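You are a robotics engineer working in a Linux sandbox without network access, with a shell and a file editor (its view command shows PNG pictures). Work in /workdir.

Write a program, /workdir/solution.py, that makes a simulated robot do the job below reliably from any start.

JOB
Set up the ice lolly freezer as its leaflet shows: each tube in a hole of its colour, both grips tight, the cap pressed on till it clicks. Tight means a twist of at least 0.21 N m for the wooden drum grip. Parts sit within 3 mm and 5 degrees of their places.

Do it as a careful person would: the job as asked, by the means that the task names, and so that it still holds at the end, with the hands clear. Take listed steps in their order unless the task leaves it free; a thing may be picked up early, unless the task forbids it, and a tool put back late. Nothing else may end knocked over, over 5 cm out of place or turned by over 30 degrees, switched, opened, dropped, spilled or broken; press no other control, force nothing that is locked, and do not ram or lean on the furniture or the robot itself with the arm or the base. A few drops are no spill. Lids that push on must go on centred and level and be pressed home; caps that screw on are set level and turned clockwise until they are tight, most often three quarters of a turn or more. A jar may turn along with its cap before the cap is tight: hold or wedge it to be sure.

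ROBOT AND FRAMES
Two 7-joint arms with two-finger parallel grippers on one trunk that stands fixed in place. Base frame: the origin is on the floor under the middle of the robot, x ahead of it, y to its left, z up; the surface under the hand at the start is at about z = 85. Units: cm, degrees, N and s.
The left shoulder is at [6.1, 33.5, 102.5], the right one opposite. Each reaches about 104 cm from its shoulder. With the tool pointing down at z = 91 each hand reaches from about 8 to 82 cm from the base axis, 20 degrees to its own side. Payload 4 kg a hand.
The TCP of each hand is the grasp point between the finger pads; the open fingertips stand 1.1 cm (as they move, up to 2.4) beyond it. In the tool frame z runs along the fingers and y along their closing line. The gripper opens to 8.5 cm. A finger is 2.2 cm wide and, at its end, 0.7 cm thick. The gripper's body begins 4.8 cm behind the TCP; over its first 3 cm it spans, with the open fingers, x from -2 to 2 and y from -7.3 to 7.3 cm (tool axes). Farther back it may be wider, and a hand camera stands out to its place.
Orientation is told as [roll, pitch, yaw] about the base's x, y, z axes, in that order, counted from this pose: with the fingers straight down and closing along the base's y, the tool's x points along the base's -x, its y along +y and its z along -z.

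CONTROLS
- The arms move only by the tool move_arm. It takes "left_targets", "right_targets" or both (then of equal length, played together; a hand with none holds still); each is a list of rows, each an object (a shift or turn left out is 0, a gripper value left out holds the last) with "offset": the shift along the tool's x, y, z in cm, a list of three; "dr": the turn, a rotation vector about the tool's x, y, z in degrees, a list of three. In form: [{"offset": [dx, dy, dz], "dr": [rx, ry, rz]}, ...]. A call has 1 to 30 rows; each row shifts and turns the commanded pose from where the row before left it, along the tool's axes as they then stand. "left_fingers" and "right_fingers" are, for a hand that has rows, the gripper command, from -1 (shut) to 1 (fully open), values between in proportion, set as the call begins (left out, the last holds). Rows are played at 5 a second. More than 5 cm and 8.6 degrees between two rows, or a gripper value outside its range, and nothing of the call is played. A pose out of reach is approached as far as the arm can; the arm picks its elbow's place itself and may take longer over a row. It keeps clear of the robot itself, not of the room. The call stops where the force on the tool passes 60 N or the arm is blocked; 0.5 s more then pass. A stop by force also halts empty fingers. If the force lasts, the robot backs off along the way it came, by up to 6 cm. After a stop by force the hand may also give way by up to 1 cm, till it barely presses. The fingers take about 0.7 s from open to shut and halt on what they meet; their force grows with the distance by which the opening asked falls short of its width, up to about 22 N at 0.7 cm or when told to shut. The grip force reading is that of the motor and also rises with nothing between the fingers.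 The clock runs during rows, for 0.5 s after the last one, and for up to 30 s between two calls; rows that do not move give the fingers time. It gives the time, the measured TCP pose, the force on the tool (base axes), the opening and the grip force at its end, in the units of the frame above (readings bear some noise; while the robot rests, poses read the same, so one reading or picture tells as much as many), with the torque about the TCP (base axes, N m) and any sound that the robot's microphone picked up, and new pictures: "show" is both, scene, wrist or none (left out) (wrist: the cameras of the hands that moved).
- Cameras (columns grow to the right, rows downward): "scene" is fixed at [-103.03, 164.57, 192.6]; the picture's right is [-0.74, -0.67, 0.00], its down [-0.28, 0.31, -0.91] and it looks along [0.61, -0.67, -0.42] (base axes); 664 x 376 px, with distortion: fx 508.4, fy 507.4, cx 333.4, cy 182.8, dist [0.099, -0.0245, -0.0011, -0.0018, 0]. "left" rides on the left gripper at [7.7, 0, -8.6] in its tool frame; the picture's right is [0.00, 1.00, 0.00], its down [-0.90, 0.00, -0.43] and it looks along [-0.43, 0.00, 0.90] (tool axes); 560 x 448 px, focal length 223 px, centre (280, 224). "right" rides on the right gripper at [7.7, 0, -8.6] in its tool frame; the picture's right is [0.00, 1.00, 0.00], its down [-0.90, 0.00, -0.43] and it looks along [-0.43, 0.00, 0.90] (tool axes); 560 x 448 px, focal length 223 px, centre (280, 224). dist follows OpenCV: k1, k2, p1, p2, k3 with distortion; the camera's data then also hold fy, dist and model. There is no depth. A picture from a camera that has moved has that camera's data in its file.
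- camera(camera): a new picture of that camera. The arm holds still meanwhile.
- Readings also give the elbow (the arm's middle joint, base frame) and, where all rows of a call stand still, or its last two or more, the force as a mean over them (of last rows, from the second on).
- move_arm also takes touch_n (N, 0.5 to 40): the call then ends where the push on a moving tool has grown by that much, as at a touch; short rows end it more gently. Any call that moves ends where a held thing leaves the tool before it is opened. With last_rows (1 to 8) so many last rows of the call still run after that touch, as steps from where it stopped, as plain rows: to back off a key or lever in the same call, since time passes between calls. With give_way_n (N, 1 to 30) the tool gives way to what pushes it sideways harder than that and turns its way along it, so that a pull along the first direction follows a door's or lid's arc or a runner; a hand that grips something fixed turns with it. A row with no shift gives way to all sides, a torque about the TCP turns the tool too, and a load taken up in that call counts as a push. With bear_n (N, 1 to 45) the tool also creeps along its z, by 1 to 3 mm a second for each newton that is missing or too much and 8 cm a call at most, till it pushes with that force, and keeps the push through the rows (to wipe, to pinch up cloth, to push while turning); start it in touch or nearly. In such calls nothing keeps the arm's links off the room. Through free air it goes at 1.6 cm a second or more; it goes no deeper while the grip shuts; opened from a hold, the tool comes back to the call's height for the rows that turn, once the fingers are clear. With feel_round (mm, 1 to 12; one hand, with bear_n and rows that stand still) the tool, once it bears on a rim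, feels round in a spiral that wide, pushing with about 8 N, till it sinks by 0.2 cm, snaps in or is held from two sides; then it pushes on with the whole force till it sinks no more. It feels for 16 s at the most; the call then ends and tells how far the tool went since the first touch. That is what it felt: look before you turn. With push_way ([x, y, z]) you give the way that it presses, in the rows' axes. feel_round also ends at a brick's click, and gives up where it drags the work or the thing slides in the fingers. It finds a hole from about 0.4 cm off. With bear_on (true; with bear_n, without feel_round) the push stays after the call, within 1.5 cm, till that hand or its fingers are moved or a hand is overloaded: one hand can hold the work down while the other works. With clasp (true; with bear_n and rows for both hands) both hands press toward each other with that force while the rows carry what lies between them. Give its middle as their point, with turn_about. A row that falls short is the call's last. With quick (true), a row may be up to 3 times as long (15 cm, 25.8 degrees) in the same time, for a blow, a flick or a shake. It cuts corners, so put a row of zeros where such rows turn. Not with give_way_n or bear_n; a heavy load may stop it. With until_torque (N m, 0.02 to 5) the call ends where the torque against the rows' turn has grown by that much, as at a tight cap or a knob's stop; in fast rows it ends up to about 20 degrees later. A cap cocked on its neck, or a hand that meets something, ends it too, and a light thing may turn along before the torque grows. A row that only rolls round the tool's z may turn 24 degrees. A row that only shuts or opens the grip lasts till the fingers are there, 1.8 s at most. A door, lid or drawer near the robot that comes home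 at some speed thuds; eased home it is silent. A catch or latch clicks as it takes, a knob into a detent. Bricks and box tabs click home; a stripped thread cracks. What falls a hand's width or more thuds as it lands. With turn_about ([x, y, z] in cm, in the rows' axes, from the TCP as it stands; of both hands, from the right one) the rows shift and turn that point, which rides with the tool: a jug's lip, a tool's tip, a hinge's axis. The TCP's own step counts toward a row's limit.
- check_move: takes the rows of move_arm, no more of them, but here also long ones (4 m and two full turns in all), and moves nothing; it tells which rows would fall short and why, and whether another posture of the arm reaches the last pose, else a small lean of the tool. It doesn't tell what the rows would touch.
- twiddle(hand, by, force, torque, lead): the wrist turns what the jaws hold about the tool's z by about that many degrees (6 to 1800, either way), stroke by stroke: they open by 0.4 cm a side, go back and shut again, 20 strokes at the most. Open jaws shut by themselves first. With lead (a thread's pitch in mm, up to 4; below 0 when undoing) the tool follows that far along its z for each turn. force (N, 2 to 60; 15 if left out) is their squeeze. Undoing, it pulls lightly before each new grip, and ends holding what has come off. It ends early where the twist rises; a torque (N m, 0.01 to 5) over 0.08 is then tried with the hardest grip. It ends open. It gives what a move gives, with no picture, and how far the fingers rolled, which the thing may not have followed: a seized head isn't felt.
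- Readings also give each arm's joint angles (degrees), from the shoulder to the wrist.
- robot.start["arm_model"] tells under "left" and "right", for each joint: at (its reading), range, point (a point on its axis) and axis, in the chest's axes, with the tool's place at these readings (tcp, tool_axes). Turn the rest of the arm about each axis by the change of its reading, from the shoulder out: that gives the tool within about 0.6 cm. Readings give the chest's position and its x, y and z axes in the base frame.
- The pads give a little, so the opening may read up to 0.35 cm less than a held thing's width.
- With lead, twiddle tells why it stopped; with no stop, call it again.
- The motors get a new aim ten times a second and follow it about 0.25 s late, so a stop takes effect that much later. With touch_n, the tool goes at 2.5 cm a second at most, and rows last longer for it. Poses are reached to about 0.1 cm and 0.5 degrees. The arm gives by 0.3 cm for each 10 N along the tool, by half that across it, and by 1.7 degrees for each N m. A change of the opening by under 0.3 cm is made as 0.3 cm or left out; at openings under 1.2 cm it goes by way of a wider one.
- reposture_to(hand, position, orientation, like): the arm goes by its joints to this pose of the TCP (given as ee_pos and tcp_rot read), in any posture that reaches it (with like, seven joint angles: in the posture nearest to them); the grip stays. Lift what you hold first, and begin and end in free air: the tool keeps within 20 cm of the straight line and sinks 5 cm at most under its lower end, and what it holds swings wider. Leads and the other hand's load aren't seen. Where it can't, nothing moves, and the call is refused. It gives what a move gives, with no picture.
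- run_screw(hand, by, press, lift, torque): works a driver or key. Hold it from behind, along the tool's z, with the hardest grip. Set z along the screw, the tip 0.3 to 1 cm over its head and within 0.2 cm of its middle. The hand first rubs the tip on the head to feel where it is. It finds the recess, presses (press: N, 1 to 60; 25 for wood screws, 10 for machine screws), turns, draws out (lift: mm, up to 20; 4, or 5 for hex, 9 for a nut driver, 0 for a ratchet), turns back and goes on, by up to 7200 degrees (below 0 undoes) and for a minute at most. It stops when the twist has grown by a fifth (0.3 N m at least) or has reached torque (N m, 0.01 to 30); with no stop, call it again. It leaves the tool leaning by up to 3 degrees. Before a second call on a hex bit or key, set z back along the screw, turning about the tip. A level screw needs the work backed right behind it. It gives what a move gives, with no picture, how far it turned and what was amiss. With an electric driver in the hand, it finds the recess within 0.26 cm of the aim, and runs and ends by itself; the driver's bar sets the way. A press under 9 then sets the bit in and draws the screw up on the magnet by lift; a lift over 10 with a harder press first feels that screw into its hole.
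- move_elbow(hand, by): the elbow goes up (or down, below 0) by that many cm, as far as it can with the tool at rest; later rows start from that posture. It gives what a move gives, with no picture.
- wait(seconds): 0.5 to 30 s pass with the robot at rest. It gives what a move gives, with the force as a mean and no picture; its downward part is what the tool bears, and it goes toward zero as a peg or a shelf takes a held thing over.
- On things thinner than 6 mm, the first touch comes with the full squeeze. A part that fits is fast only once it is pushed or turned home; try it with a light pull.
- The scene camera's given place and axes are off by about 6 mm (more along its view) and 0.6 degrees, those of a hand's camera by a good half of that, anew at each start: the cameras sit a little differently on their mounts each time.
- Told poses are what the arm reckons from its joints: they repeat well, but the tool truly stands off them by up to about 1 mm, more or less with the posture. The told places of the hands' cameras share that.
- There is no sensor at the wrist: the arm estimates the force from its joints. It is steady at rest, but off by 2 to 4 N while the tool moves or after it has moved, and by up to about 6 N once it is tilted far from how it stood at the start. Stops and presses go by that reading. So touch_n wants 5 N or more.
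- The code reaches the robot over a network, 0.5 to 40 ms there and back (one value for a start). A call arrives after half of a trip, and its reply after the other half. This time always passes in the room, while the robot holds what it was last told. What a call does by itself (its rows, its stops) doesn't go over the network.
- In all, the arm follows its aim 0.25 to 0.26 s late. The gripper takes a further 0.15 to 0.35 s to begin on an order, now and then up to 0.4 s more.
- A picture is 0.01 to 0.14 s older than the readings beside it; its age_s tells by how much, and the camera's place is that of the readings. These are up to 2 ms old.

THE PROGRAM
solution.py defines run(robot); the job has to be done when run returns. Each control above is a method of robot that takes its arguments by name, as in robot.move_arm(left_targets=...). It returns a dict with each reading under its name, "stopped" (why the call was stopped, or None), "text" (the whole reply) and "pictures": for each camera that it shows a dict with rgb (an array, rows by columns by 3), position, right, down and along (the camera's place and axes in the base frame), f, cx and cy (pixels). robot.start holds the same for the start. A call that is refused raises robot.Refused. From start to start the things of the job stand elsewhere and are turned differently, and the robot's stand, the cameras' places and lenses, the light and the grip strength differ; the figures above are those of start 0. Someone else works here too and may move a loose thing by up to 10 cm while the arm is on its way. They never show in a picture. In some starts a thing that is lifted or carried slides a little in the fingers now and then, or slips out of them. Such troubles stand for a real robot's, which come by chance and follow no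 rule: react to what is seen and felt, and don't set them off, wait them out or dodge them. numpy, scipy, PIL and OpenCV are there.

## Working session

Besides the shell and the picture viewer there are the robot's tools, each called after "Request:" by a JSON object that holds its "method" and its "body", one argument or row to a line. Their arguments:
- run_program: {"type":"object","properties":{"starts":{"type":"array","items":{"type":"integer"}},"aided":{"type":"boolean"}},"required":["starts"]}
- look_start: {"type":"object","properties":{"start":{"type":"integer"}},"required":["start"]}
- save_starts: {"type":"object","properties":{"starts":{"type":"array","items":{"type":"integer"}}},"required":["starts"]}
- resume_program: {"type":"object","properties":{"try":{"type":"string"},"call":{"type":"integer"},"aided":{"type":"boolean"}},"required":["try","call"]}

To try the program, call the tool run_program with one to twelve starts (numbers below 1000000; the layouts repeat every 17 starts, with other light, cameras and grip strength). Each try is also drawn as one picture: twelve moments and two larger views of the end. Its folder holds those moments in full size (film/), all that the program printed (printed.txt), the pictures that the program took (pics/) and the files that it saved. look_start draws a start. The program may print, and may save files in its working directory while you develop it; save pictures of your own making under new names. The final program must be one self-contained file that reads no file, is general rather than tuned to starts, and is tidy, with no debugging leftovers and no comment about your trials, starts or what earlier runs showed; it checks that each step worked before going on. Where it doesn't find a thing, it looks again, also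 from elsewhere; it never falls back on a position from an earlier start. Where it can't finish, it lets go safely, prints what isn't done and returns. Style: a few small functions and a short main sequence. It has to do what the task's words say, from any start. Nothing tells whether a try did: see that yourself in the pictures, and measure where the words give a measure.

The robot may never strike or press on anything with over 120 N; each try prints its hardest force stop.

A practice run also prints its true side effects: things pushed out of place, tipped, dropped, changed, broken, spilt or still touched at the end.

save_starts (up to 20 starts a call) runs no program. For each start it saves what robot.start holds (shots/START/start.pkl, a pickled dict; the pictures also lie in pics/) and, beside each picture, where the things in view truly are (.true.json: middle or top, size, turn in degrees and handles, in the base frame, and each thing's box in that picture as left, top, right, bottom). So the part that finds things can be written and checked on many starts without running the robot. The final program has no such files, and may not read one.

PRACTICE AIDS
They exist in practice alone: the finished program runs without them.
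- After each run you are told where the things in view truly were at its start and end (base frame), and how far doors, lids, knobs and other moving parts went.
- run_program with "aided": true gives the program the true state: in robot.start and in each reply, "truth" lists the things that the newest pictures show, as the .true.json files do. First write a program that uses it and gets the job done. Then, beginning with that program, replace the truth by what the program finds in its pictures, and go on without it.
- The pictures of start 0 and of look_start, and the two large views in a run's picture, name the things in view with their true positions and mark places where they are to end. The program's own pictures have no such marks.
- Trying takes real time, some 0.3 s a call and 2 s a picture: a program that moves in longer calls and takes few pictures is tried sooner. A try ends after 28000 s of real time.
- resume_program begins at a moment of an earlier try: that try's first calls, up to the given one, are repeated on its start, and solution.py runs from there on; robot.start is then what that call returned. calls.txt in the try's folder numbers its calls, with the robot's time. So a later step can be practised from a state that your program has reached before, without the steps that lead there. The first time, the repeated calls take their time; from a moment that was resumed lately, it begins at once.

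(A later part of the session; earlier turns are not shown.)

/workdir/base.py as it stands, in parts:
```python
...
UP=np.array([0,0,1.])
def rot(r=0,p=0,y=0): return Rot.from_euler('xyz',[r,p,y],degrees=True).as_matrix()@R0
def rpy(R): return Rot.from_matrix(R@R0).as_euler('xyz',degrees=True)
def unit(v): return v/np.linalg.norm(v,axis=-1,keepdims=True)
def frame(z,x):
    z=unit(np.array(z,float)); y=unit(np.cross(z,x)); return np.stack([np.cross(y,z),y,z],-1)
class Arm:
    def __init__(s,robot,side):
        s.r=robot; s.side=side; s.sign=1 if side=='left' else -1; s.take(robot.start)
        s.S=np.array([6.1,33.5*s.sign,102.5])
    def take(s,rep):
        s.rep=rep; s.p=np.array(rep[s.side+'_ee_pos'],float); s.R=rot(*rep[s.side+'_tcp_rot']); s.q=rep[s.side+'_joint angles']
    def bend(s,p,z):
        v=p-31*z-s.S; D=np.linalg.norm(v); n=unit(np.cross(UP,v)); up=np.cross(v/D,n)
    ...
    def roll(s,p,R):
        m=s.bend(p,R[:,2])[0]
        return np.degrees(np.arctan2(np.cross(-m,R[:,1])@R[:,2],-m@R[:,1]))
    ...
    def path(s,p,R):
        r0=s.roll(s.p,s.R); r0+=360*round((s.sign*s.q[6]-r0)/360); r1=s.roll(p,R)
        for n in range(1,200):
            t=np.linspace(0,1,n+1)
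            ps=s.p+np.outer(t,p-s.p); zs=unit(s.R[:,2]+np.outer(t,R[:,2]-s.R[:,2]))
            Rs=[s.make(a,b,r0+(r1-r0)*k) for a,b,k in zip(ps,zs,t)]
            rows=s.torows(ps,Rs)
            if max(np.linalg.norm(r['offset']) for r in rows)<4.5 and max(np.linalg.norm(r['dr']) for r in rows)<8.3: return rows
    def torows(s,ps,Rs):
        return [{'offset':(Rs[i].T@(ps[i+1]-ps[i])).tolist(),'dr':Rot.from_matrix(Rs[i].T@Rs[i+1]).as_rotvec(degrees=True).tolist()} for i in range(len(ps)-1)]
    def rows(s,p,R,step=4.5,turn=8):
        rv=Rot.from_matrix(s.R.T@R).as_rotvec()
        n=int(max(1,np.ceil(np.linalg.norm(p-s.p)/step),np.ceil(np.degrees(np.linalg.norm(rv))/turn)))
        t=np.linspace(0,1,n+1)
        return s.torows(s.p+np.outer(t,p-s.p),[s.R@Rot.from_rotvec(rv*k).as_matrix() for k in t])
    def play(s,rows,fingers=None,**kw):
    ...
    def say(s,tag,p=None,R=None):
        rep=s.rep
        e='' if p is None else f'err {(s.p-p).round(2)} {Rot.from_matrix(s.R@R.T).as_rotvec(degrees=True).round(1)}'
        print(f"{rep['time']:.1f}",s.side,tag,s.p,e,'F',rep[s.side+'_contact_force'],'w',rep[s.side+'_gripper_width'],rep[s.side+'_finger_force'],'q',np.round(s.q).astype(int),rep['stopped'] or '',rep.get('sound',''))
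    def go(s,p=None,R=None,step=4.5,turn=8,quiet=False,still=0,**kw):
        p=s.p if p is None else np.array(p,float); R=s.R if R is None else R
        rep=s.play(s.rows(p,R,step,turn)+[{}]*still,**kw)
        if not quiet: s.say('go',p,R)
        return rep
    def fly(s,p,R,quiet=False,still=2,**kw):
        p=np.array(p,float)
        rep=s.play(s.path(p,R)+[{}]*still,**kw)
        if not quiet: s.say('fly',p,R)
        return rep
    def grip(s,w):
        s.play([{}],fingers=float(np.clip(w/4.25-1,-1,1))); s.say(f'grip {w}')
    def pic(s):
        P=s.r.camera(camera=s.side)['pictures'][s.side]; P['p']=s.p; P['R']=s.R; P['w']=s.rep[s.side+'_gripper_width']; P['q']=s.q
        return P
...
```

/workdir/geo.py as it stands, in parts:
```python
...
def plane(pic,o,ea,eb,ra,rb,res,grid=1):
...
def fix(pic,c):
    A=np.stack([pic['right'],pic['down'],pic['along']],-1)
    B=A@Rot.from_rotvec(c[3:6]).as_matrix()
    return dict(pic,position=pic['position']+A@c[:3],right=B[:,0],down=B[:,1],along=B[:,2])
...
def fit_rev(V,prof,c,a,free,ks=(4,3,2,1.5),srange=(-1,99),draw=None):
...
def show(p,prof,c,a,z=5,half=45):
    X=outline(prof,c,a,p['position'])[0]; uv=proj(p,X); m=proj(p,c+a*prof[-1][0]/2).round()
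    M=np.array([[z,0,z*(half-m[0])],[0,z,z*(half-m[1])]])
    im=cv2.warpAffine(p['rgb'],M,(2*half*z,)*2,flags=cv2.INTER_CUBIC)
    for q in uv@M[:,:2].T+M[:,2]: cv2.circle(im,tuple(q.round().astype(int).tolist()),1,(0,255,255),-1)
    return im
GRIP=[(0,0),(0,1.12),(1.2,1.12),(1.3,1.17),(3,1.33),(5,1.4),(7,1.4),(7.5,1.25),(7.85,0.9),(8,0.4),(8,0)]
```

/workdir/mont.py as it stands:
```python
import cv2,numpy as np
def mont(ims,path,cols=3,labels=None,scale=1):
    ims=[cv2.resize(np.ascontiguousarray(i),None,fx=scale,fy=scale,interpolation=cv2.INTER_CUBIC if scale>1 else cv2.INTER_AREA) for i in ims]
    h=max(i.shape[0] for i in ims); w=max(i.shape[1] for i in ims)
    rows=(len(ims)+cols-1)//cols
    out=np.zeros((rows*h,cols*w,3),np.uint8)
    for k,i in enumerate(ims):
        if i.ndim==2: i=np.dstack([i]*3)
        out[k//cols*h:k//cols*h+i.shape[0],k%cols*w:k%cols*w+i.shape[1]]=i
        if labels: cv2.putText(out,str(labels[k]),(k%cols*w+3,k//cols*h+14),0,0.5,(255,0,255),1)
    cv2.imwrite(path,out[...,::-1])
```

View /workdir/v/a.png

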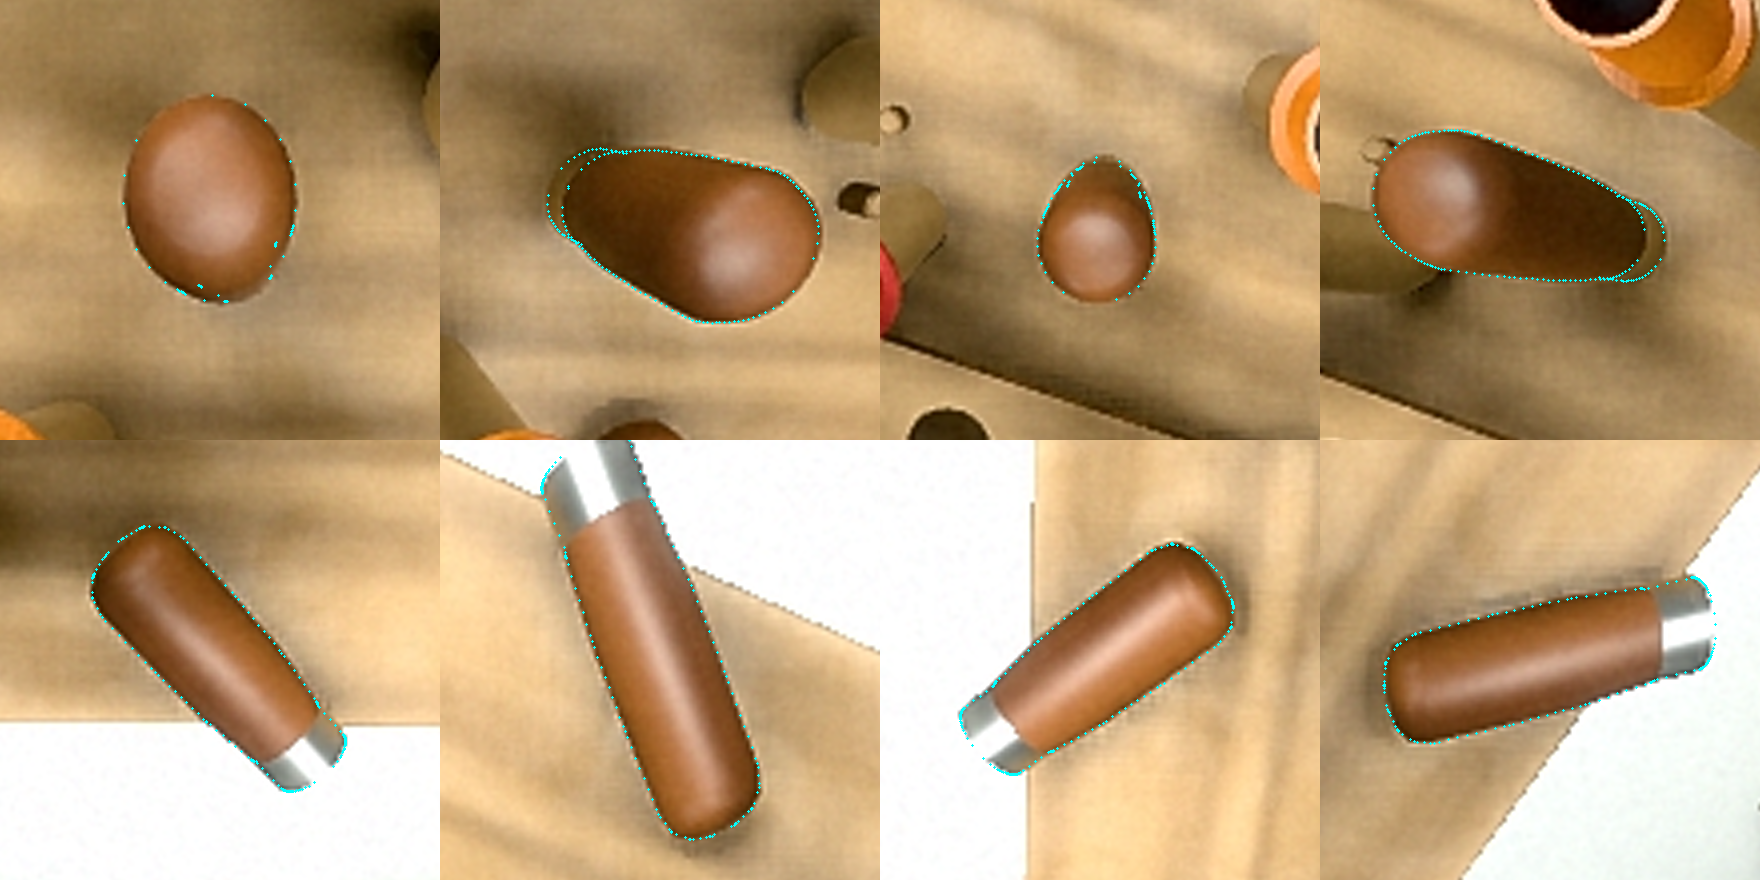

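```bash
cd /workdir; python3 - <<'E'
s=open('base.py').read()
s=s.replace("s.take(robot.start)\n","s.take(robot.start); s.cp,s.cR=s.p,s.R\n")
s=s.replace("""        r0=s.roll(s.p,s.R);""","""        r0=s.roll(s.cp,s.cR);""")
s=s.replace("ps=s.p+np.outer(t,p-s.p); zs=unit(s.R[:,2]+np.outer(t,R[:,2]-s.R[:,2]))","ps=s.cp+np.outer(t,p-s.cp); zs=unit(s.cR[:,2]+np.outer(t,R[:,2]-s.cR[:,2]))")
s=s.replace("rv=Rot.from_matrix(s.R.T@R)","rv=Rot.from_matrix(s.cR.T@R)").replace("np.linalg.norm(p-s.p)/step","np.linalg.norm(p-s.cp)/step")
s=s.replace("s.torows(s.p+np.outer(t,p-s.p),[s.R@Rot","s.torows(s.cp+np.outer(t,p-s.cp),[s.cR@Rot")
s=s.replace("p=s.p if p is None else np.array(p,float); R=s.R if R is None else R","p=s.cp if p is None else np.array(p,float); R=s.cR if R is None else R")
s=s.replace("        if not quiet: s.say('go'","        s.cp,s.cR=(s.p,s.R) if rep['stopped'] else (p,R)\n        if not quiet: s.say('go'")
s=s.replace("        if not quiet: s.say('fly'","        s.cp,s.cR=(s.p,s.R) if rep['stopped'] else (p,R)\n        if not quiet: s.say('fly'")
s+='''
def brief(rep):
    print('   ',' | '.join(l for l in rep['text'].split('\\n') if not any(k in l for k in ('elbow','chest','joint angles','ee_pos','tcp_rot','contact_force','gripper_width','finger_force'))))
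'''
open('base.py','w').write(s)
E
cat base.py > solution.py; cat >> solution.py <<'E'
def run(robot):
    L=Arm(robot,'left'); Rr=Arm(robot,'right')
    pics={}
    Rr.go([39,-22,106],rot(0,0,-160))
    R=rot(0,0,-52)
    Rr.fly([40.47,-9.6,104],R); Rr.grip(4)
    Rr.go([40.47,-9.6,93],R,touch_n=8,still=1)
    Rr.grip(0); pics['held0']=Rr.pic()
    Rr.go([40.47,-9.6,116],R)
    R=rot(0,0,-90)
    Rr.go([38,-3,116],R,still=2); pics['held1']=Rr.pic()
    L.go([38,35,116])
    L.fly([38,6,111],frame([0,-1,0.1],[0,0,1])) if False else None
    L.fly([38,10,117],frame([0,-1,-0.1],[0,0,-1])) if False else None
    L.fly([38,8,112],frame([0,-1,-0.6],[0,0,1])); pics['side']=L.pic()
    L.go([38,30,114])
    Rr.go([35.51,4.86,110],rot(0,0,-120),still=2)
    Rr.go([35.51,4.86,106.3],still=2); pics['over']=Rr.pic()
    rep=Rr.go([35.51,4.86,103],step=0.2,touch_n=6); brief(rep); pics['on']=Rr.pic()
    pickle.dump(pics,open('geo.pkl','wb'))
    for k in range(2):
        rep=robot.twiddle(hand='right',by=720,force=15,torque=0.28,lead=1.25); Rr.take(rep); Rr.say('tw'); brief(rep)
    pics['done']=Rr.pic()
    pickle.dump(pics,open('geo.pkl','wb'))
E
```

```text
(no output)
```

Request:
{"method": "resume_program", "body": {
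  "try": "007_start0",
  "call": 42
}}

```text
start 0: the program ran to its end; ended at 123 s after 21 calls; force stops 0; side effects: none; picture: runs/008_start0/film.png
truly, at the start (base frame, cm): ice lolly drum middle [34.9, 18.0, 92.9], turned -90.0 degrees; tube plate middle [40.5, 46.0, 86.9], turned -90.0 degrees; red lolly tube middle [23.0, -2.5, 91.3], turned -90.0 degrees; green lolly tube middle [28.0, -2.5, 91.3], turned -90.0 degrees; orange lolly tube middle [33.0, -2.5, 91.3], turned -90.0 degrees; orange lolly tube middle [45.0, -13.3, 91.3], turned -94.0 degrees; green lolly tube middle [25.9, -23.2, 90.5], turned -41.0 degrees; red lolly tube middle [38.0, -4.2, 91.3], turned -137.0 degrees; red lolly tube middle [42.0, -20.3, 91.3], turned -124.0 degrees; green lolly tube middle [23.0, -12.5, 91.3], turned 73.0 degrees; orange lolly tube middle [33.0, -12.5, 91.3], turned -90.0 degrees; orange lolly tube middle [35.2, -27.5, 86.3], turned 179.0 degrees; green lolly tube middle [28.0, -17.5, 91.3], turned -90.0 degrees; red lolly tube middle [23.0, -17.5, 91.3], turned -90.0 degrees; salt basket middle [24.7, 55.9, 89.6], turned -176.0 degrees; yellow stick cup middle [49.2, -18.9, 91.3], turned 37.0 degrees
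truly, at the end (base frame, cm): ice lolly drum middle [34.9, 18.0, 92.9], turned -90.0 degrees; tube plate middle [35.6, 18.0, 99.4], turned -90.0 degrees; red lolly tube middle [23.0, -2.5, 91.3], turned -90.0 degrees; green lolly tube middle [28.0, -2.5, 91.3], turned -90.0 degrees; orange lolly tube middle [33.0, -2.5, 91.3], turned -90.0 degrees; orange lolly tube middle [45.0, -13.3, 91.3], turned -94.0 degrees; green lolly tube middle [25.9, -23.2, 90.5], turned -41.0 degrees; red lolly tube middle [42.0, -3.5, 87.1], turned 157.0 degrees; red lolly tube middle [42.0, -20.3, 91.3], turned -124.0 degrees; green lolly tube middle [23.0, -12.5, 91.3], turned 73.0 degrees; orange lolly tube middle [33.0, -12.5, 91.3], turned -90.0 degrees; orange lolly tube middle [35.2, -27.5, 86.3], turned 179.0 degrees; green lolly tube middle [28.0, -17.5, 91.3], turned -90.0 degrees; red lolly tube middle [23.0, -17.5, 91.3], turned -90.0 degrees; salt basket middle [24.7, 55.9, 89.6], turned -176.0 degrees; yellow stick cup middle [49.2, -18.9, 91.3], turned 37.0 degrees
 [ 0.11 -0.03  0.08] [ 0.1  0.2 -0.1] F [0.3, -2.7, 0.0] w 8.51 0.1 q [163 -42  88  91  42  91  53]  
74.6 right grip 4 [ 40.58  -9.63 104.08]  F [0.3, -2.7, -0.1] w 3.99 0.1 q [163 -42  88  91  42  91  53]  
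79.7 right go [40.6  -9.58 93.04] err [0.13 0.02 0.04] [ 0.1  0.2 -0.1] F [-0.8, 0.5, 1.2] w 3.99 0.1 q [165 -49  95 104  50  77  46]  
80.8 right grip 0 [40.6  -9.58 93.05]  F [-0.8, 0.5, 1.4] w 2.77 21.5 q [165 -49  95 104  50  77  46]  
82.6 right go [ 40.58  -9.73 116.06] err [ 0.11 -0.13  0.06] [ 0.1  0.2 -0.1] F [1.0, -0.4, -0.7] w 2.77 21.5 q [167 -36  86  70  38 108  60]  
83.9 right go [ 38.76  -4.95 116.06] err [ 0.76 -1.95  0.06] [ 0.5 -0.3 10.5] F [0.2, 0.2, 0.5] w 2.77 22.3 q [175 -36  90  68  38 107  28]  
85.8 left go [ 37.96  35.15 115.97] err [-0.04  0.15 -0.03] [0. 0. 0.] F [-0.7, -0.3, 0.2] w 6.57 0.1 q [ 0  1  5 85  0 94  4]  
90.7 left fly [ 37.98   7.98 112.06] err [-0.02 -0.02  0.06] [ 0.  -0.1 -0. ] F [-0.9, 0.0, 2.7] w 6.57 0.0 q [ -2   7   1 114 -62  77 119]  
92.2 left go [ 37.96  30.02 114.03] err [-0.04  0.02  0.03] [-0.3 -0.2  0.1] F [0.8, -1.2, 0.6] w 6.57 0.1 q [-25  15  15 100 -47 107 134]  
92.9 right go [ 38.49  -4.5  115.55] err [ 2.98 -9.36  5.55] [ 0.8 -0.8 38. ] F [-0.2, -1.6, -0.8] w 2.77 22.4 q [175 -37  88  69  39 106  24]  
94.0 right go [ 38.49  -4.5  111.83] err [ 2.98 -9.36  5.53] [ 0.8 -0.8 38. ] F [2.8, 0.9, 0.3] w 2.77 21.8 q [173 -38  88  77  39 101  22]  
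98.0 right go [ 38.54  -4.45 108.6 ] err [ 3.03 -9.31  5.6 ] [ 0.8 -0.8 38. ] F [0.9, -0.3, -0.5] w 2.77 22.1 q [172 -40  88  82  40  96  20]  
    time: 98.0 | left_torque: [0.18, 0.05, -0.25] | right_torque: [0.08, 0.13, 0.13] | right joints allow a turn about the tool's z of: [210.0, -160.0]
121.2 right tw [ 38.57  -4.44 108.27]  F [-1.7, -1.3, 1.2] w 0.0 11.3 q [175 -50  75  82  51 106   0] the grip shut on nothing 
    time: 121.2 | left_mean force: [0.65, -1.01, 0.26] | left_torque: [0.1, 0.08, -0.31] | right_mean force: [-1.66, -1.34, 1.13] | right_torque: [0.35, -0.17, -0.04] | heard: thud | fingers rolled: 190.0 | strokes: 2 | stopped: the grip shut on nothing
123.2 right tw [ 38.58  -4.44 108.27]  F [-1.7, -1.3, 1.1] w 0.0 11.8 q [175 -50  75  82  51 106   0] the jaws are shut, and hold nothing 
    time: 123.2 | left_mean force: [0.65, -1.04, 0.26] | left_torque: [0.1, 0.09, -0.33] | right_mean force: [-1.64, -1.35, 1.16] | right_torque: [0.35, -0.17, -0.04] | fingers rolled: 0.0 | strokes: 0 | stopped: the jaws are shut, and hold nothing
```

```bash
cd /workdir; python3 - <<'E'
s=open('base.py').read()
s=s.replace("s.cp,s.cR=(s.p,s.R) if rep['stopped'] else (p,R)","s.cp,s.cR=s.p,s.R; s.tp,s.tR=p,R")
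s=s.replace("p=s.cp if p is None else np.array(p,float); R=s.cR if R is None else R","p=s.tp if p is None else np.array(p,float); R=s.tR if R is None else R")
s=s.replace("s.take(robot.start); s.cp,s.cR=s.p,s.R","s.take(robot.start); s.tp,s.tR=s.p,s.R")
s=s.replace("s.q=rep[s.side+'_joint angles']\n","s.q=rep[s.side+'_joint angles']; s.cp,s.cR=s.p,s.R\n")
s=s.replace("    def grip(s,w):","""    def like(s,p,R):
        z=R[:,2]; v=p-31*z-s.S; D=np.linalg.norm(v); n=unit(np.cross(UP,v)); up=np.cross(v/D,n)
        c=np.clip((42.1**2+D*D-31.4**2)/(2*42.1*D),-1,1); u=c*v/D+np.sqrt(1-c*c)*up
        f=unit(v-42.1*u); m=unit(np.cross(f,z))
        ang=lambda a,b,ax: np.degrees(np.arctan2(np.cross(a,b)@ax,a@b))
        return [float(x) for x in (-s.sign*np.degrees(np.arctan2(v[1],v[0])),ang(UP,u,n),0,ang(u,f,n),s.sign*ang(n,m,f),ang(f,z,m),s.sign*ang(-m,R[:,1],z))]
    def jump(s,p,R):
        p=np.array(p,float); q=s.like(p,R)
        s.take(s.r.reposture_to(hand=s.side,position=p.tolist(),orientation=rpy(R).tolist(),like=q)); s.tp,s.tR=p,R
        s.say(f'jump {np.round(q).astype(int)}',p,R)
    def elbow(s):
        s.take(s.r.move_elbow(hand=s.side,by=20)); s.say('elbow',s.tp,s.tR)
    def grip(s,w):""")
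open('base.py','w').write(s)
E
cat base.py > solution.py; cat >> solution.py <<'E'
def run(robot):
    L=Arm(robot,'left'); Rr=Arm(robot,'right')
    pics={}
    Rr.go([39,-22,106],rot(0,0,-160))
    Rr.elbow()
    R=rot(0,0,-52)
    Rr.jump([40.47,-9.6,104],R); Rr.grip(4)
    Rr.go([40.47,-9.6,93],R,touch_n=8,still=1)
    Rr.grip(0); pics['held0']=Rr.pic()
    Rr.go([40.47,-9.6,116],R)
    R=rot(0,0,-90)
    Rr.jump([38,-3,116],R); pics['held1']=Rr.pic()
    L.go([38,35,116])
    L.jump([38,8,112],frame([0,-1,-0.6],[0,0,1])); pics['side']=L.pic()
    L.go([38,30,114])
    Rr.jump([35.51,4.86,111],rot(0,0,-120))
    Rr.go([35.51,4.86,106.3],still=2); pics['over']=Rr.pic()
    rep=Rr.go([35.51,4.86,103],step=0.2,touch_n=6); brief(rep); pics['on']=Rr.pic()
    pickle.dump(pics,open('geo.pkl','wb'))
    if not rep['stopped']: return
    for k in range(2):
        rep=robot.twiddle(hand='right',by=720,force=15,torque=0.28,lead=1.25); Rr.take(rep); Rr.say('tw'); brief(rep)
    pics['done']=Rr.pic()
    pickle.dump(pics,open('geo.pkl','wb'))
E
```

```text
(no output)
```

Request:
{"method": "resume_program", "body": {
  "try": "007_start0",
  "call": 42
}}

```text
start 0: the program ran to its end; ended at 221 s after 22 calls; force stops 0; side effects: none; picture: runs/009_start0/film.png
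truly, at the start (base frame, cm): ice lolly drum middle [34.9, 18.0, 92.9], turned -90.0 degrees; tube plate middle [40.5, 46.0, 86.9], turned -90.0 degrees; red lolly tube middle [23.0, -2.5, 91.3], turned -90.0 degrees; green lolly tube middle [28.0, -2.5, 91.3], turned -90.0 degrees; orange lolly tube middle [33.0, -2.5, 91.3], turned -90.0 degrees; orange lolly tube middle [45.0, -13.3, 91.3], turned -94.0 degrees; green lolly tube middle [25.9, -23.2, 90.5], turned -41.0 degrees; red lolly tube middle [38.0, -4.2, 91.3], turned -137.0 degrees; red lolly tube middle [42.0, -20.3, 91.3], turned -124.0 degrees; green lolly tube middle [23.0, -12.5, 91.3], turned 73.0 degrees; orange lolly tube middle [33.0, -12.5, 91.3], turned -90.0 degrees; orange lolly tube middle [35.2, -27.5, 86.3], turned 179.0 degrees; green lolly tube middle [28.0, -17.5, 91.3], turned -90.0 degrees; red lolly tube middle [23.0, -17.5, 91.3], turned -90.0 degrees; salt basket middle [24.7, 55.9, 89.6], turned -176.0 degrees; yellow stick cup middle [49.2, -18.9, 91.3], turned 37.0 degrees
truly, at the end (base frame, cm): ice lolly drum middle [34.9, 18.0, 92.9], turned -90.0 degrees; tube plate middle [35.6, 18.0, 99.4], turned -90.0 degrees; red lolly tube middle [23.0, -2.5, 91.3], turned -90.0 degrees; green lolly tube middle [28.0, -2.5, 91.3], turned -90.0 degrees; orange lolly tube middle [33.0, -2.5, 91.3], turned -90.0 degrees; orange lolly tube middle [45.0, -13.3, 91.3], turned -94.0 degrees; green lolly tube middle [25.9, -23.2, 90.5], turned -41.0 degrees; red lolly tube middle [38.0, -4.2, 91.3], turned -137.0 degrees; red lolly tube middle [42.0, -20.3, 91.3], turned -124.0 degrees; green lolly tube middle [23.0, -12.5, 91.3], turned 73.0 degrees; orange lolly tube middle [33.0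, -12.5, 91.3], turned -90.0 degrees; orange lolly tube middle [35.2, -27.5, 86.3], turned 179.0 degrees; green lolly tube middle [28.0, -17.5, 91.3], turned -90.0 degrees; red lolly tube middle [23.0, -17.5, 91.3], turned -90.0 degrees; salt basket middle [24.7, 55.9, 89.6], turned -176.0 degrees; yellow stick cup middle [49.2, -18.9, 91.3], turned 37.0 degrees
9 93.06] err [-0.08  0.01  0.06] [ 0.3  0.1 -0. ] F [1.3, 0.5, 2.4] w 3.99 0.1 q [ 33  22  -1 102   0  56  94]  
84.0 right grip 0 [40.38 -9.6  93.09]  F [1.9, 1.2, 1.5] w 2.81 21.7 q [ 33  22  -1 102   0  56  94]  
85.9 right go [ 40.48  -9.6  116.01] err [0.01 0.   0.01] [-0.  -0.3 -0.1] F [0.2, -0.6, -1.5] w 2.81 22.3 q [32 14 -3 69  1 97 93]  
88.9 right jump [44 18  0 64  0 98 46] [ 38.05  -3.04 116.01] err [ 0.05 -0.04  0.01] [ 0.1 -0.2  0.2] F [1.8, -1.6, -0.3] w 2.77 22.0 q [43 18  0 65  0 98 47]  
90.8 left go [ 37.98  35.11 116.02] err [-0.02  0.11  0.02] [0. 0. 0.] F [-0.7, -0.2, 0.5] w 6.57 0.1 q [ 0  1  5 85  0 95  4]  
97.3 left jump [ -2   7   0 114 -62  76 118] [ 37.99   8.04 112.03] err [-0.01  0.04  0.03] [0.  0.1 0.1] F [2.8, -0.6, -0.4] w 6.57 0.0 q [ -5   7  -2 114 -61  76 118]  
99.5 left go [ 38.06  29.87 113.95] err [ 0.06 -0.13 -0.05] [-0.2  0.1 -0.1] F [0.8, -1.3, -0.2] w 6.57 0.1 q [-27  15  12 100 -47 107 133]  
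102.2 right jump [53 24  0 64  0 92  7] [ 35.48   4.93 110.95] err [-0.03  0.07 -0.05] [-0.1  0.   0.2] F [0.8, -0.7, 0.6] w 2.77 21.5 q [52 23  0 65  0 92  8]  
103.5 right go [ 35.63   4.76 107.15] err [ 0.12 -0.1   0.85] [ 0.6 -0.7 -0.4] F [1.0, -1.3, 12.1] w 2.77 21.9 q [52 23  0 73  0 83  8]  
105.3 right go [ 35.65   4.79 106.32] err [ 0.14 -0.07  3.32] [ 0.1 -0.2 -0. ] F [-0.2, -0.1, -0.3] w 2.67 22.0 q [52 23  0 74  0 83  8] stopped in row 6 (right hand): the force on the tool changed by as much as was asked; the commanded pose now lies on the row's line, as far along as the tool got 
    time: 105.3 | left_torque: [0.09, -0.02, -0.19] | right_torque: [0.08, 0.11, -0.1] | right joints allow a turn about the tool's z of: [230.0, -210.0] | stopped in row 6 (right hand): the force on the tool changed by as much as was asked; the commanded pose now lies on the row's line, as far along as the tool got
157.6 right tw [ 35.49   4.9  106.24]  F [0.0, 0.9, 0.5] w 4.12 0.2 q [  74   25   37   75  -15   84 -159]  
    time: 157.6 | left_mean force: [-0.41, -1.26, -2.0] | left_torque: [-0.17, -0.03, -0.01] | right_mean force: [0.0, 1.07, 0.63] | right_torque: [-0.21, -0.04, 0.06] | fingers rolled: 720.0 | strokes: 5
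220.7 right tw [ 35.49   4.97 106.03]  F [0.4, 0.0, 2.3] w 4.12 0.0 q [  74   25   36   75  -14   83 -159]  
    time: 220.7 | left_mean force: [-0.17, -1.85, -0.36] | left_torque: [0.08, -0.04, -0.12] | right_mean force: [0.39, -0.16, 2.35] | right_torque: [0.12, 0.01, 0.07] | fingers rolled: 720.0 | strokes: 5
```

```bash
cd /workdir; head -5 runs/009_start0/printed.txt; python3 -c "
from geo import *
P=pickle.load(open('runs/009_start0/geo.pkl','rb'))
n=['held0','held1','side','over','on','done']
mont([P[k]['rgb'][130:390,150:410] if k!='side' else P[k]['rgb'][188:448,150:410] for k in n],'v/a.png',3,n,2)
"
```

```text
69.5 right go [ 39.09 -22.04 106.03] err [ 0.09 -0.04  0.03] [ 0.1 -0.1 -0.2] F [0.5, 0.7, -1.7] w 8.51 0.1 q [132 -14 102  99  14  78 -13]  
70.7 right elbow [ 39.08 -22.03 106.  ] err [ 0.08 -0.03  0.  ] [ 0.2 -0.2 -0.2] F [0.0, 0.8, -2.0] w 8.51 0.1 q [138 -10 113  99   9  77  -7]  
76.5 right jump [35 16  0 89  0 75 93] [ 40.47  -9.59 103.95] err [ 0.    0.01 -0.05] [-0.  -0.3  0. ] F [0.7, 0.1, -0.9] w 8.51 0.1 q [34 15  0 90  0 75 94]  
77.8 right grip 4 [ 40.47  -9.6  103.96]  F [0.6, 0.2, -0.8] w 3.99 0.1 q [34 15  0 90  0 75 94]  
82.9 right go [40.39 -9.59 93.06] err [-0.08  0.01  0.06] [ 0.3  0.1 -0. ] F [1.3, 0.5, 2.4] w 3.99 0.1 q [ 33  22  -1 102   0  56  94]  
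```

View /workdir/v/a.png

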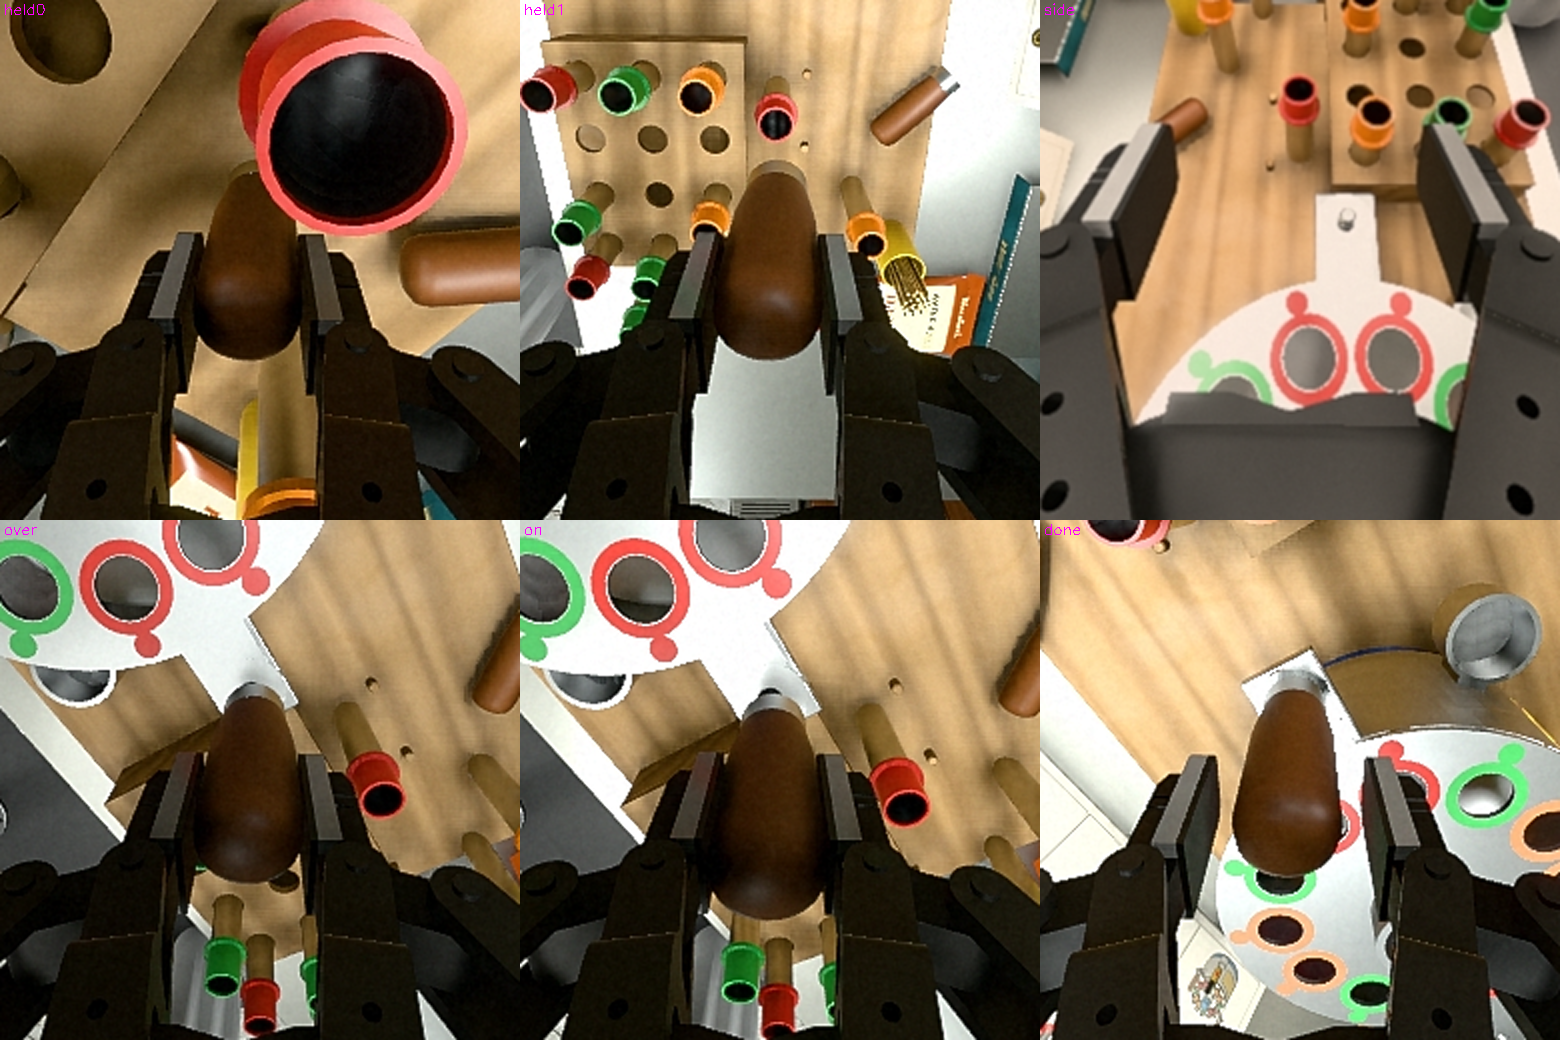

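```bash
cd /workdir; cat > m4.py <<'E'
from geo import *
c=pickle.load(open('calR0.pkl','rb'))
Q={k:fix(v,c) for k,v in pickle.load(open('runs/009_start0/geo.pkl','rb')).items()}
ims=[]
for k,z in [('held1',108.8),('over',99.8),('on',99.9),('done',99)]:
    p=Q[k]; c1,a1,e=fit_rev([p],GRIP,[*p['p'][:2],z],[0,0,1],[0,1,2],ks=(8,6,4,3,2,1.5));print(k,p['p'],c1.round(2),a1,e)
    ims.append(show(p,GRIP,c1,a1,3,75))
mont(ims,'v/a.png',4)
E
python3 m4.py
```

```text
held1 [ 38.05  -3.04 116.01] [ 38.12  -2.84 109.25] [0. 0. 1.] 0.2945663109370694
over [ 35.63   4.76 107.15] [ 35.75   4.86 100.52] [0. 0. 1.] 0.2049629002428443
on [ 35.65   4.79 106.32] [ 35.73   4.9  100.75] [0. 0. 1.] 0.2639622319490975
done [ 35.49   4.97 106.03] [35.38  4.79 98.82] [0. 0. 1.] 0.24988978634256684
```

View /workdir/v/a.png

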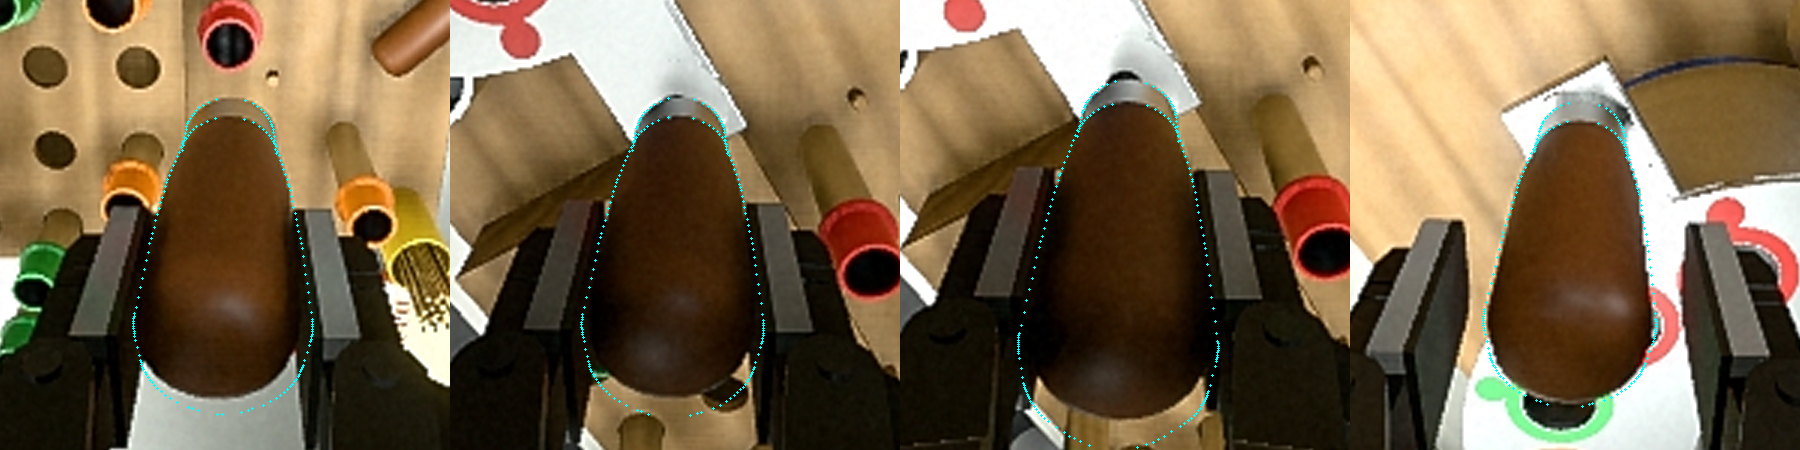

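```bash
cd /workdir; tail -23 runs/009_start0/calls.txt | tr '\n' ';'; cat base.py > solution.py; cat >> solution.py <<'E'
def run(robot):
    L=Arm(robot,'left'); Rr=Arm(robot,'right')
    pics={}
    R=frame([0,-1,-0.12],[0,0,-1])
    L.jump([36,17,116],R)
    L.go([36,14,111.3],R,still=2); pics['a']=L.pic()
    Rr.go([35.51,4.86,108],rot(0,0,-120),still=2); pics['b']=L.pic()
    rep=Rr.go([35.51,4.86,105],step=0.1,touch_n=6); brief(rep); pics['c']=L.pic()
    pickle.dump(pics,open('geo.pkl','wb'))
    if not rep['stopped']: return
    for k in range(8):
        rep=robot.twiddle(hand='right',by=360,force=15,torque=0.28,lead=1.25); Rr.take(rep); Rr.say('tw'); brief(rep)
        pics[f't{k}']=L.pic()
        if rep['stopped']: break
    pickle.dump(pics,open('geo.pkl','wb'))
E
sed -i 's/L.jump(\[36,17,116\],R)/L.jump([36,24,116],R)/; s/L.go(\[36,14,111.3\]/L.go([36,17,111.3]/' solution.py
```

```text
42 67.9 s move_arm;43 69.5 s move_arm;44 70.7 s move_elbow;45 76.5 s reposture_to;46 77.8 s move_arm;47 82.9 s move_arm;48 84.0 s move_arm;49 84.0 s camera;50 85.9 s move_arm;51 88.9 s reposture_to;52 88.9 s camera;53 90.8 s move_arm;54 97.3 s reposture_to;55 97.3 s camera;56 99.5 s move_arm;57 102.2 s reposture_to;58 103.5 s move_arm;59 103.5 s camera;60 105.3 s move_arm;61 105.3 s camera;62 157.6 s twiddle;63 220.7 s twiddle;64 220.7 s camera;
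```

```bash
cd /workdir; sed -i 's/L.go(\[36,17,111.3\]/L.go([36,18.5,111.3]/' solution.py
```

```text
(no output)
```

Request:
{"method": "resume_program", "body": {
  "try": "009_start0",
  "call": 57
}}

```text
start 0: the program ran to its end; ended at 276 s after 17 calls; force stops 0; side effects: none; picture: runs/010_start0/film.png
truly, at the start (base frame, cm): ice lolly drum middle [34.9, 18.0, 92.9], turned -90.0 degrees; tube plate middle [40.5, 46.0, 86.9], turned -90.0 degrees; red lolly tube middle [23.0, -2.5, 91.3], turned -90.0 degrees; green lolly tube middle [28.0, -2.5, 91.3], turned -90.0 degrees; orange lolly tube middle [33.0, -2.5, 91.3], turned -90.0 degrees; orange lolly tube middle [45.0, -13.3, 91.3], turned -94.0 degrees; green lolly tube middle [25.9, -23.2, 90.5], turned -41.0 degrees; red lolly tube middle [38.0, -4.2, 91.3], turned -137.0 degrees; red lolly tube middle [42.0, -20.3, 91.3], turned -124.0 degrees; green lolly tube middle [23.0, -12.5, 91.3], turned 73.0 degrees; orange lolly tube middle [33.0, -12.5, 91.3], turned -90.0 degrees; orange lolly tube middle [35.2, -27.5, 86.3], turned 179.0 degrees; green lolly tube middle [28.0, -17.5, 91.3], turned -90.0 degrees; red lolly tube middle [23.0, -17.5, 91.3], turned -90.0 degrees; salt basket middle [24.7, 55.9, 89.6], turned -176.0 degrees; yellow stick cup middle [49.2, -18.9, 91.3], turned 37.0 degrees
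truly, at the end (base frame, cm): ice lolly drum middle [34.9, 18.0, 92.9], turned -90.0 degrees; tube plate middle [35.6, 18.0, 99.4], turned -90.0 degrees; red lolly tube middle [23.0, -2.5, 91.3], turned -90.0 degrees; green lolly tube middle [28.0, -2.5, 91.3], turned -90.0 degrees; orange lolly tube middle [33.0, -2.5, 91.3], turned -90.0 degrees; orange lolly tube middle [45.0, -13.3, 91.3], turned -94.0 degrees; green lolly tube middle [25.9, -23.2, 90.5], turned -41.0 degrees; red lolly tube middle [38.0, -4.2, 91.3], turned -137.0 degrees; red lolly tube middle [42.0, -20.3, 91.3], turned -124.0 degrees; green lolly tube middle [23.0, -12.5, 91.3], turned 73.0 degrees; orange lolly tube middle [33.0, -12.5, 91.3], turned -90.0 degrees; orange lolly tube middle [35.2, -27.5, 86.3], turned 179.0 degrees; green lolly tube middle [28.0, -17.5, 91.3], turned -90.0 degrees; red lolly tube middle [23.0, -17.5, 91.3], turned -90.0 degrees; salt basket middle [24.7, 55.9, 89.6], turned -176.0 degrees; yellow stick cup middle [49.2, -18.9, 91.3], turned 37.0 degrees
 [-0.04 -0.04  0.01] [ 0.1 -0.1  0.1] F [2.2, 0.1, 2.4] w 6.57 0.0 q [-30  23  -2 123 -62  99 -30]  
114.0 right go [ 35.53   4.75 108.1 ] err [ 0.02 -0.11  0.1 ] [-0.1  0.1 -0.3] F [-0.4, -0.7, -1.6] w 2.77 22.0 q [52 23  0 71  0 86  8]  
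116.7 right go [ 35.53   4.77 107.25] err [ 0.02 -0.09  2.25] [-0.1  0.1 -0.3] F [0.9, -0.5, 2.4] w 2.77 21.5 q [52 23  0 72  0 85  8] stopped in row 11 (right hand): the force on the tool changed by as much as was asked; the commanded pose now lies on the row's line, as far along as the tool got 
    time: 116.7 | left_torque: [0.43, 0.16, -0.4] | right_torque: [-0.05, 0.3, 0.11] | right joints allow a turn about the tool's z of: [200.0, -210.0] | stopped in row 11 (right hand): the force on the tool changed by as much as was asked; the commanded pose now lies on the row's line, as far along as the tool got
139.6 right tw [ 35.58   5.07 107.17]  F [-0.1, 0.6, 0.3] w 4.12 0.0 q [  66   24   23   72   -9   85 -164]  
    time: 139.6 | left_mean force: [2.34, -0.72, 2.59] | left_torque: [0.45, 0.14, -0.39] | right_mean force: [0.07, 0.72, 0.34] | right_torque: [0.01, 0.16, 0.19] | fingers rolled: 360.0 | strokes: 3
183.1 right tw [ 35.47   4.92 107.05]  F [1.4, -0.4, -0.6] w 4.12 0.1 q [ 42  24 -17  72   7  84   2]  
    time: 183.1 | left_mean force: [1.54, -0.39, 2.86] | left_torque: [0.6, 0.21, -0.28] | right_mean force: [1.66, -0.21, -0.7] | right_torque: [0.0, 0.21, 0.12] | fingers rolled: 360.0 | strokes: 4
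216.2 right tw [ 35.52   4.98 106.95]  F [-0.4, 0.0, -0.4] w 4.12 0.1 q [ 40  24 -18  73   7  83   1]  
    time: 216.2 | left_mean force: [1.7, -0.59, 2.5] | left_torque: [0.51, 0.19, -0.32] | right_mean force: [-0.16, -0.04, -0.38] | right_torque: [0.0, -0.07, 0.15] | fingers rolled: 360.0 | strokes: 4
248.8 right tw [ 35.52   4.96 106.89]  F [1.4, 1.4, 0.5] w 4.12 0.2 q [ 39  24 -20  73   7  83   1]  
    time: 248.8 | left_mean force: [1.62, -0.76, 2.43] | left_torque: [0.47, 0.16, -0.3] | right_mean force: [1.46, 1.33, 0.53] | right_torque: [-0.11, 0.28, -0.17] | fingers rolled: 360.0 | strokes: 4
275.7 right tw [ 35.55   4.97 106.8 ]  F [0.2, 0.0, -1.1] w 4.16 0.0 q [ 40  24 -18  73   6  83  -8] the twist at the wrist rose to the torque asked for 
    time: 275.7 | left_mean force: [1.8, -1.37, 1.87] | left_torque: [0.38, 0.2, -0.39] | right_mean force: [0.03, -0.15, -0.9] | right_torque: [0.16, -0.03, -0.14] | fingers rolled: 183.0 | strokes: 4 | stopped: the twist at the wrist rose to the torque asked for
```

```bash
cd /workdir; cat > m5.py <<'E'
from geo import *
c=pickle.load(open('calL0.pkl','rb'))
Q={k:fix(v,c) for k,v in pickle.load(open('runs/010_start0/geo.pkl','rb')).items()}
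ex,ey,ez=np.eye(3)
mont([plane(Q[k],[35.5,5,98.6],-ez,-ex,(-14,1),(-2.5,2.5),0.025) for k in Q],'v/a.png',len(Q),list(Q))
E
python3 m5.py
```

```text
(no output)
```

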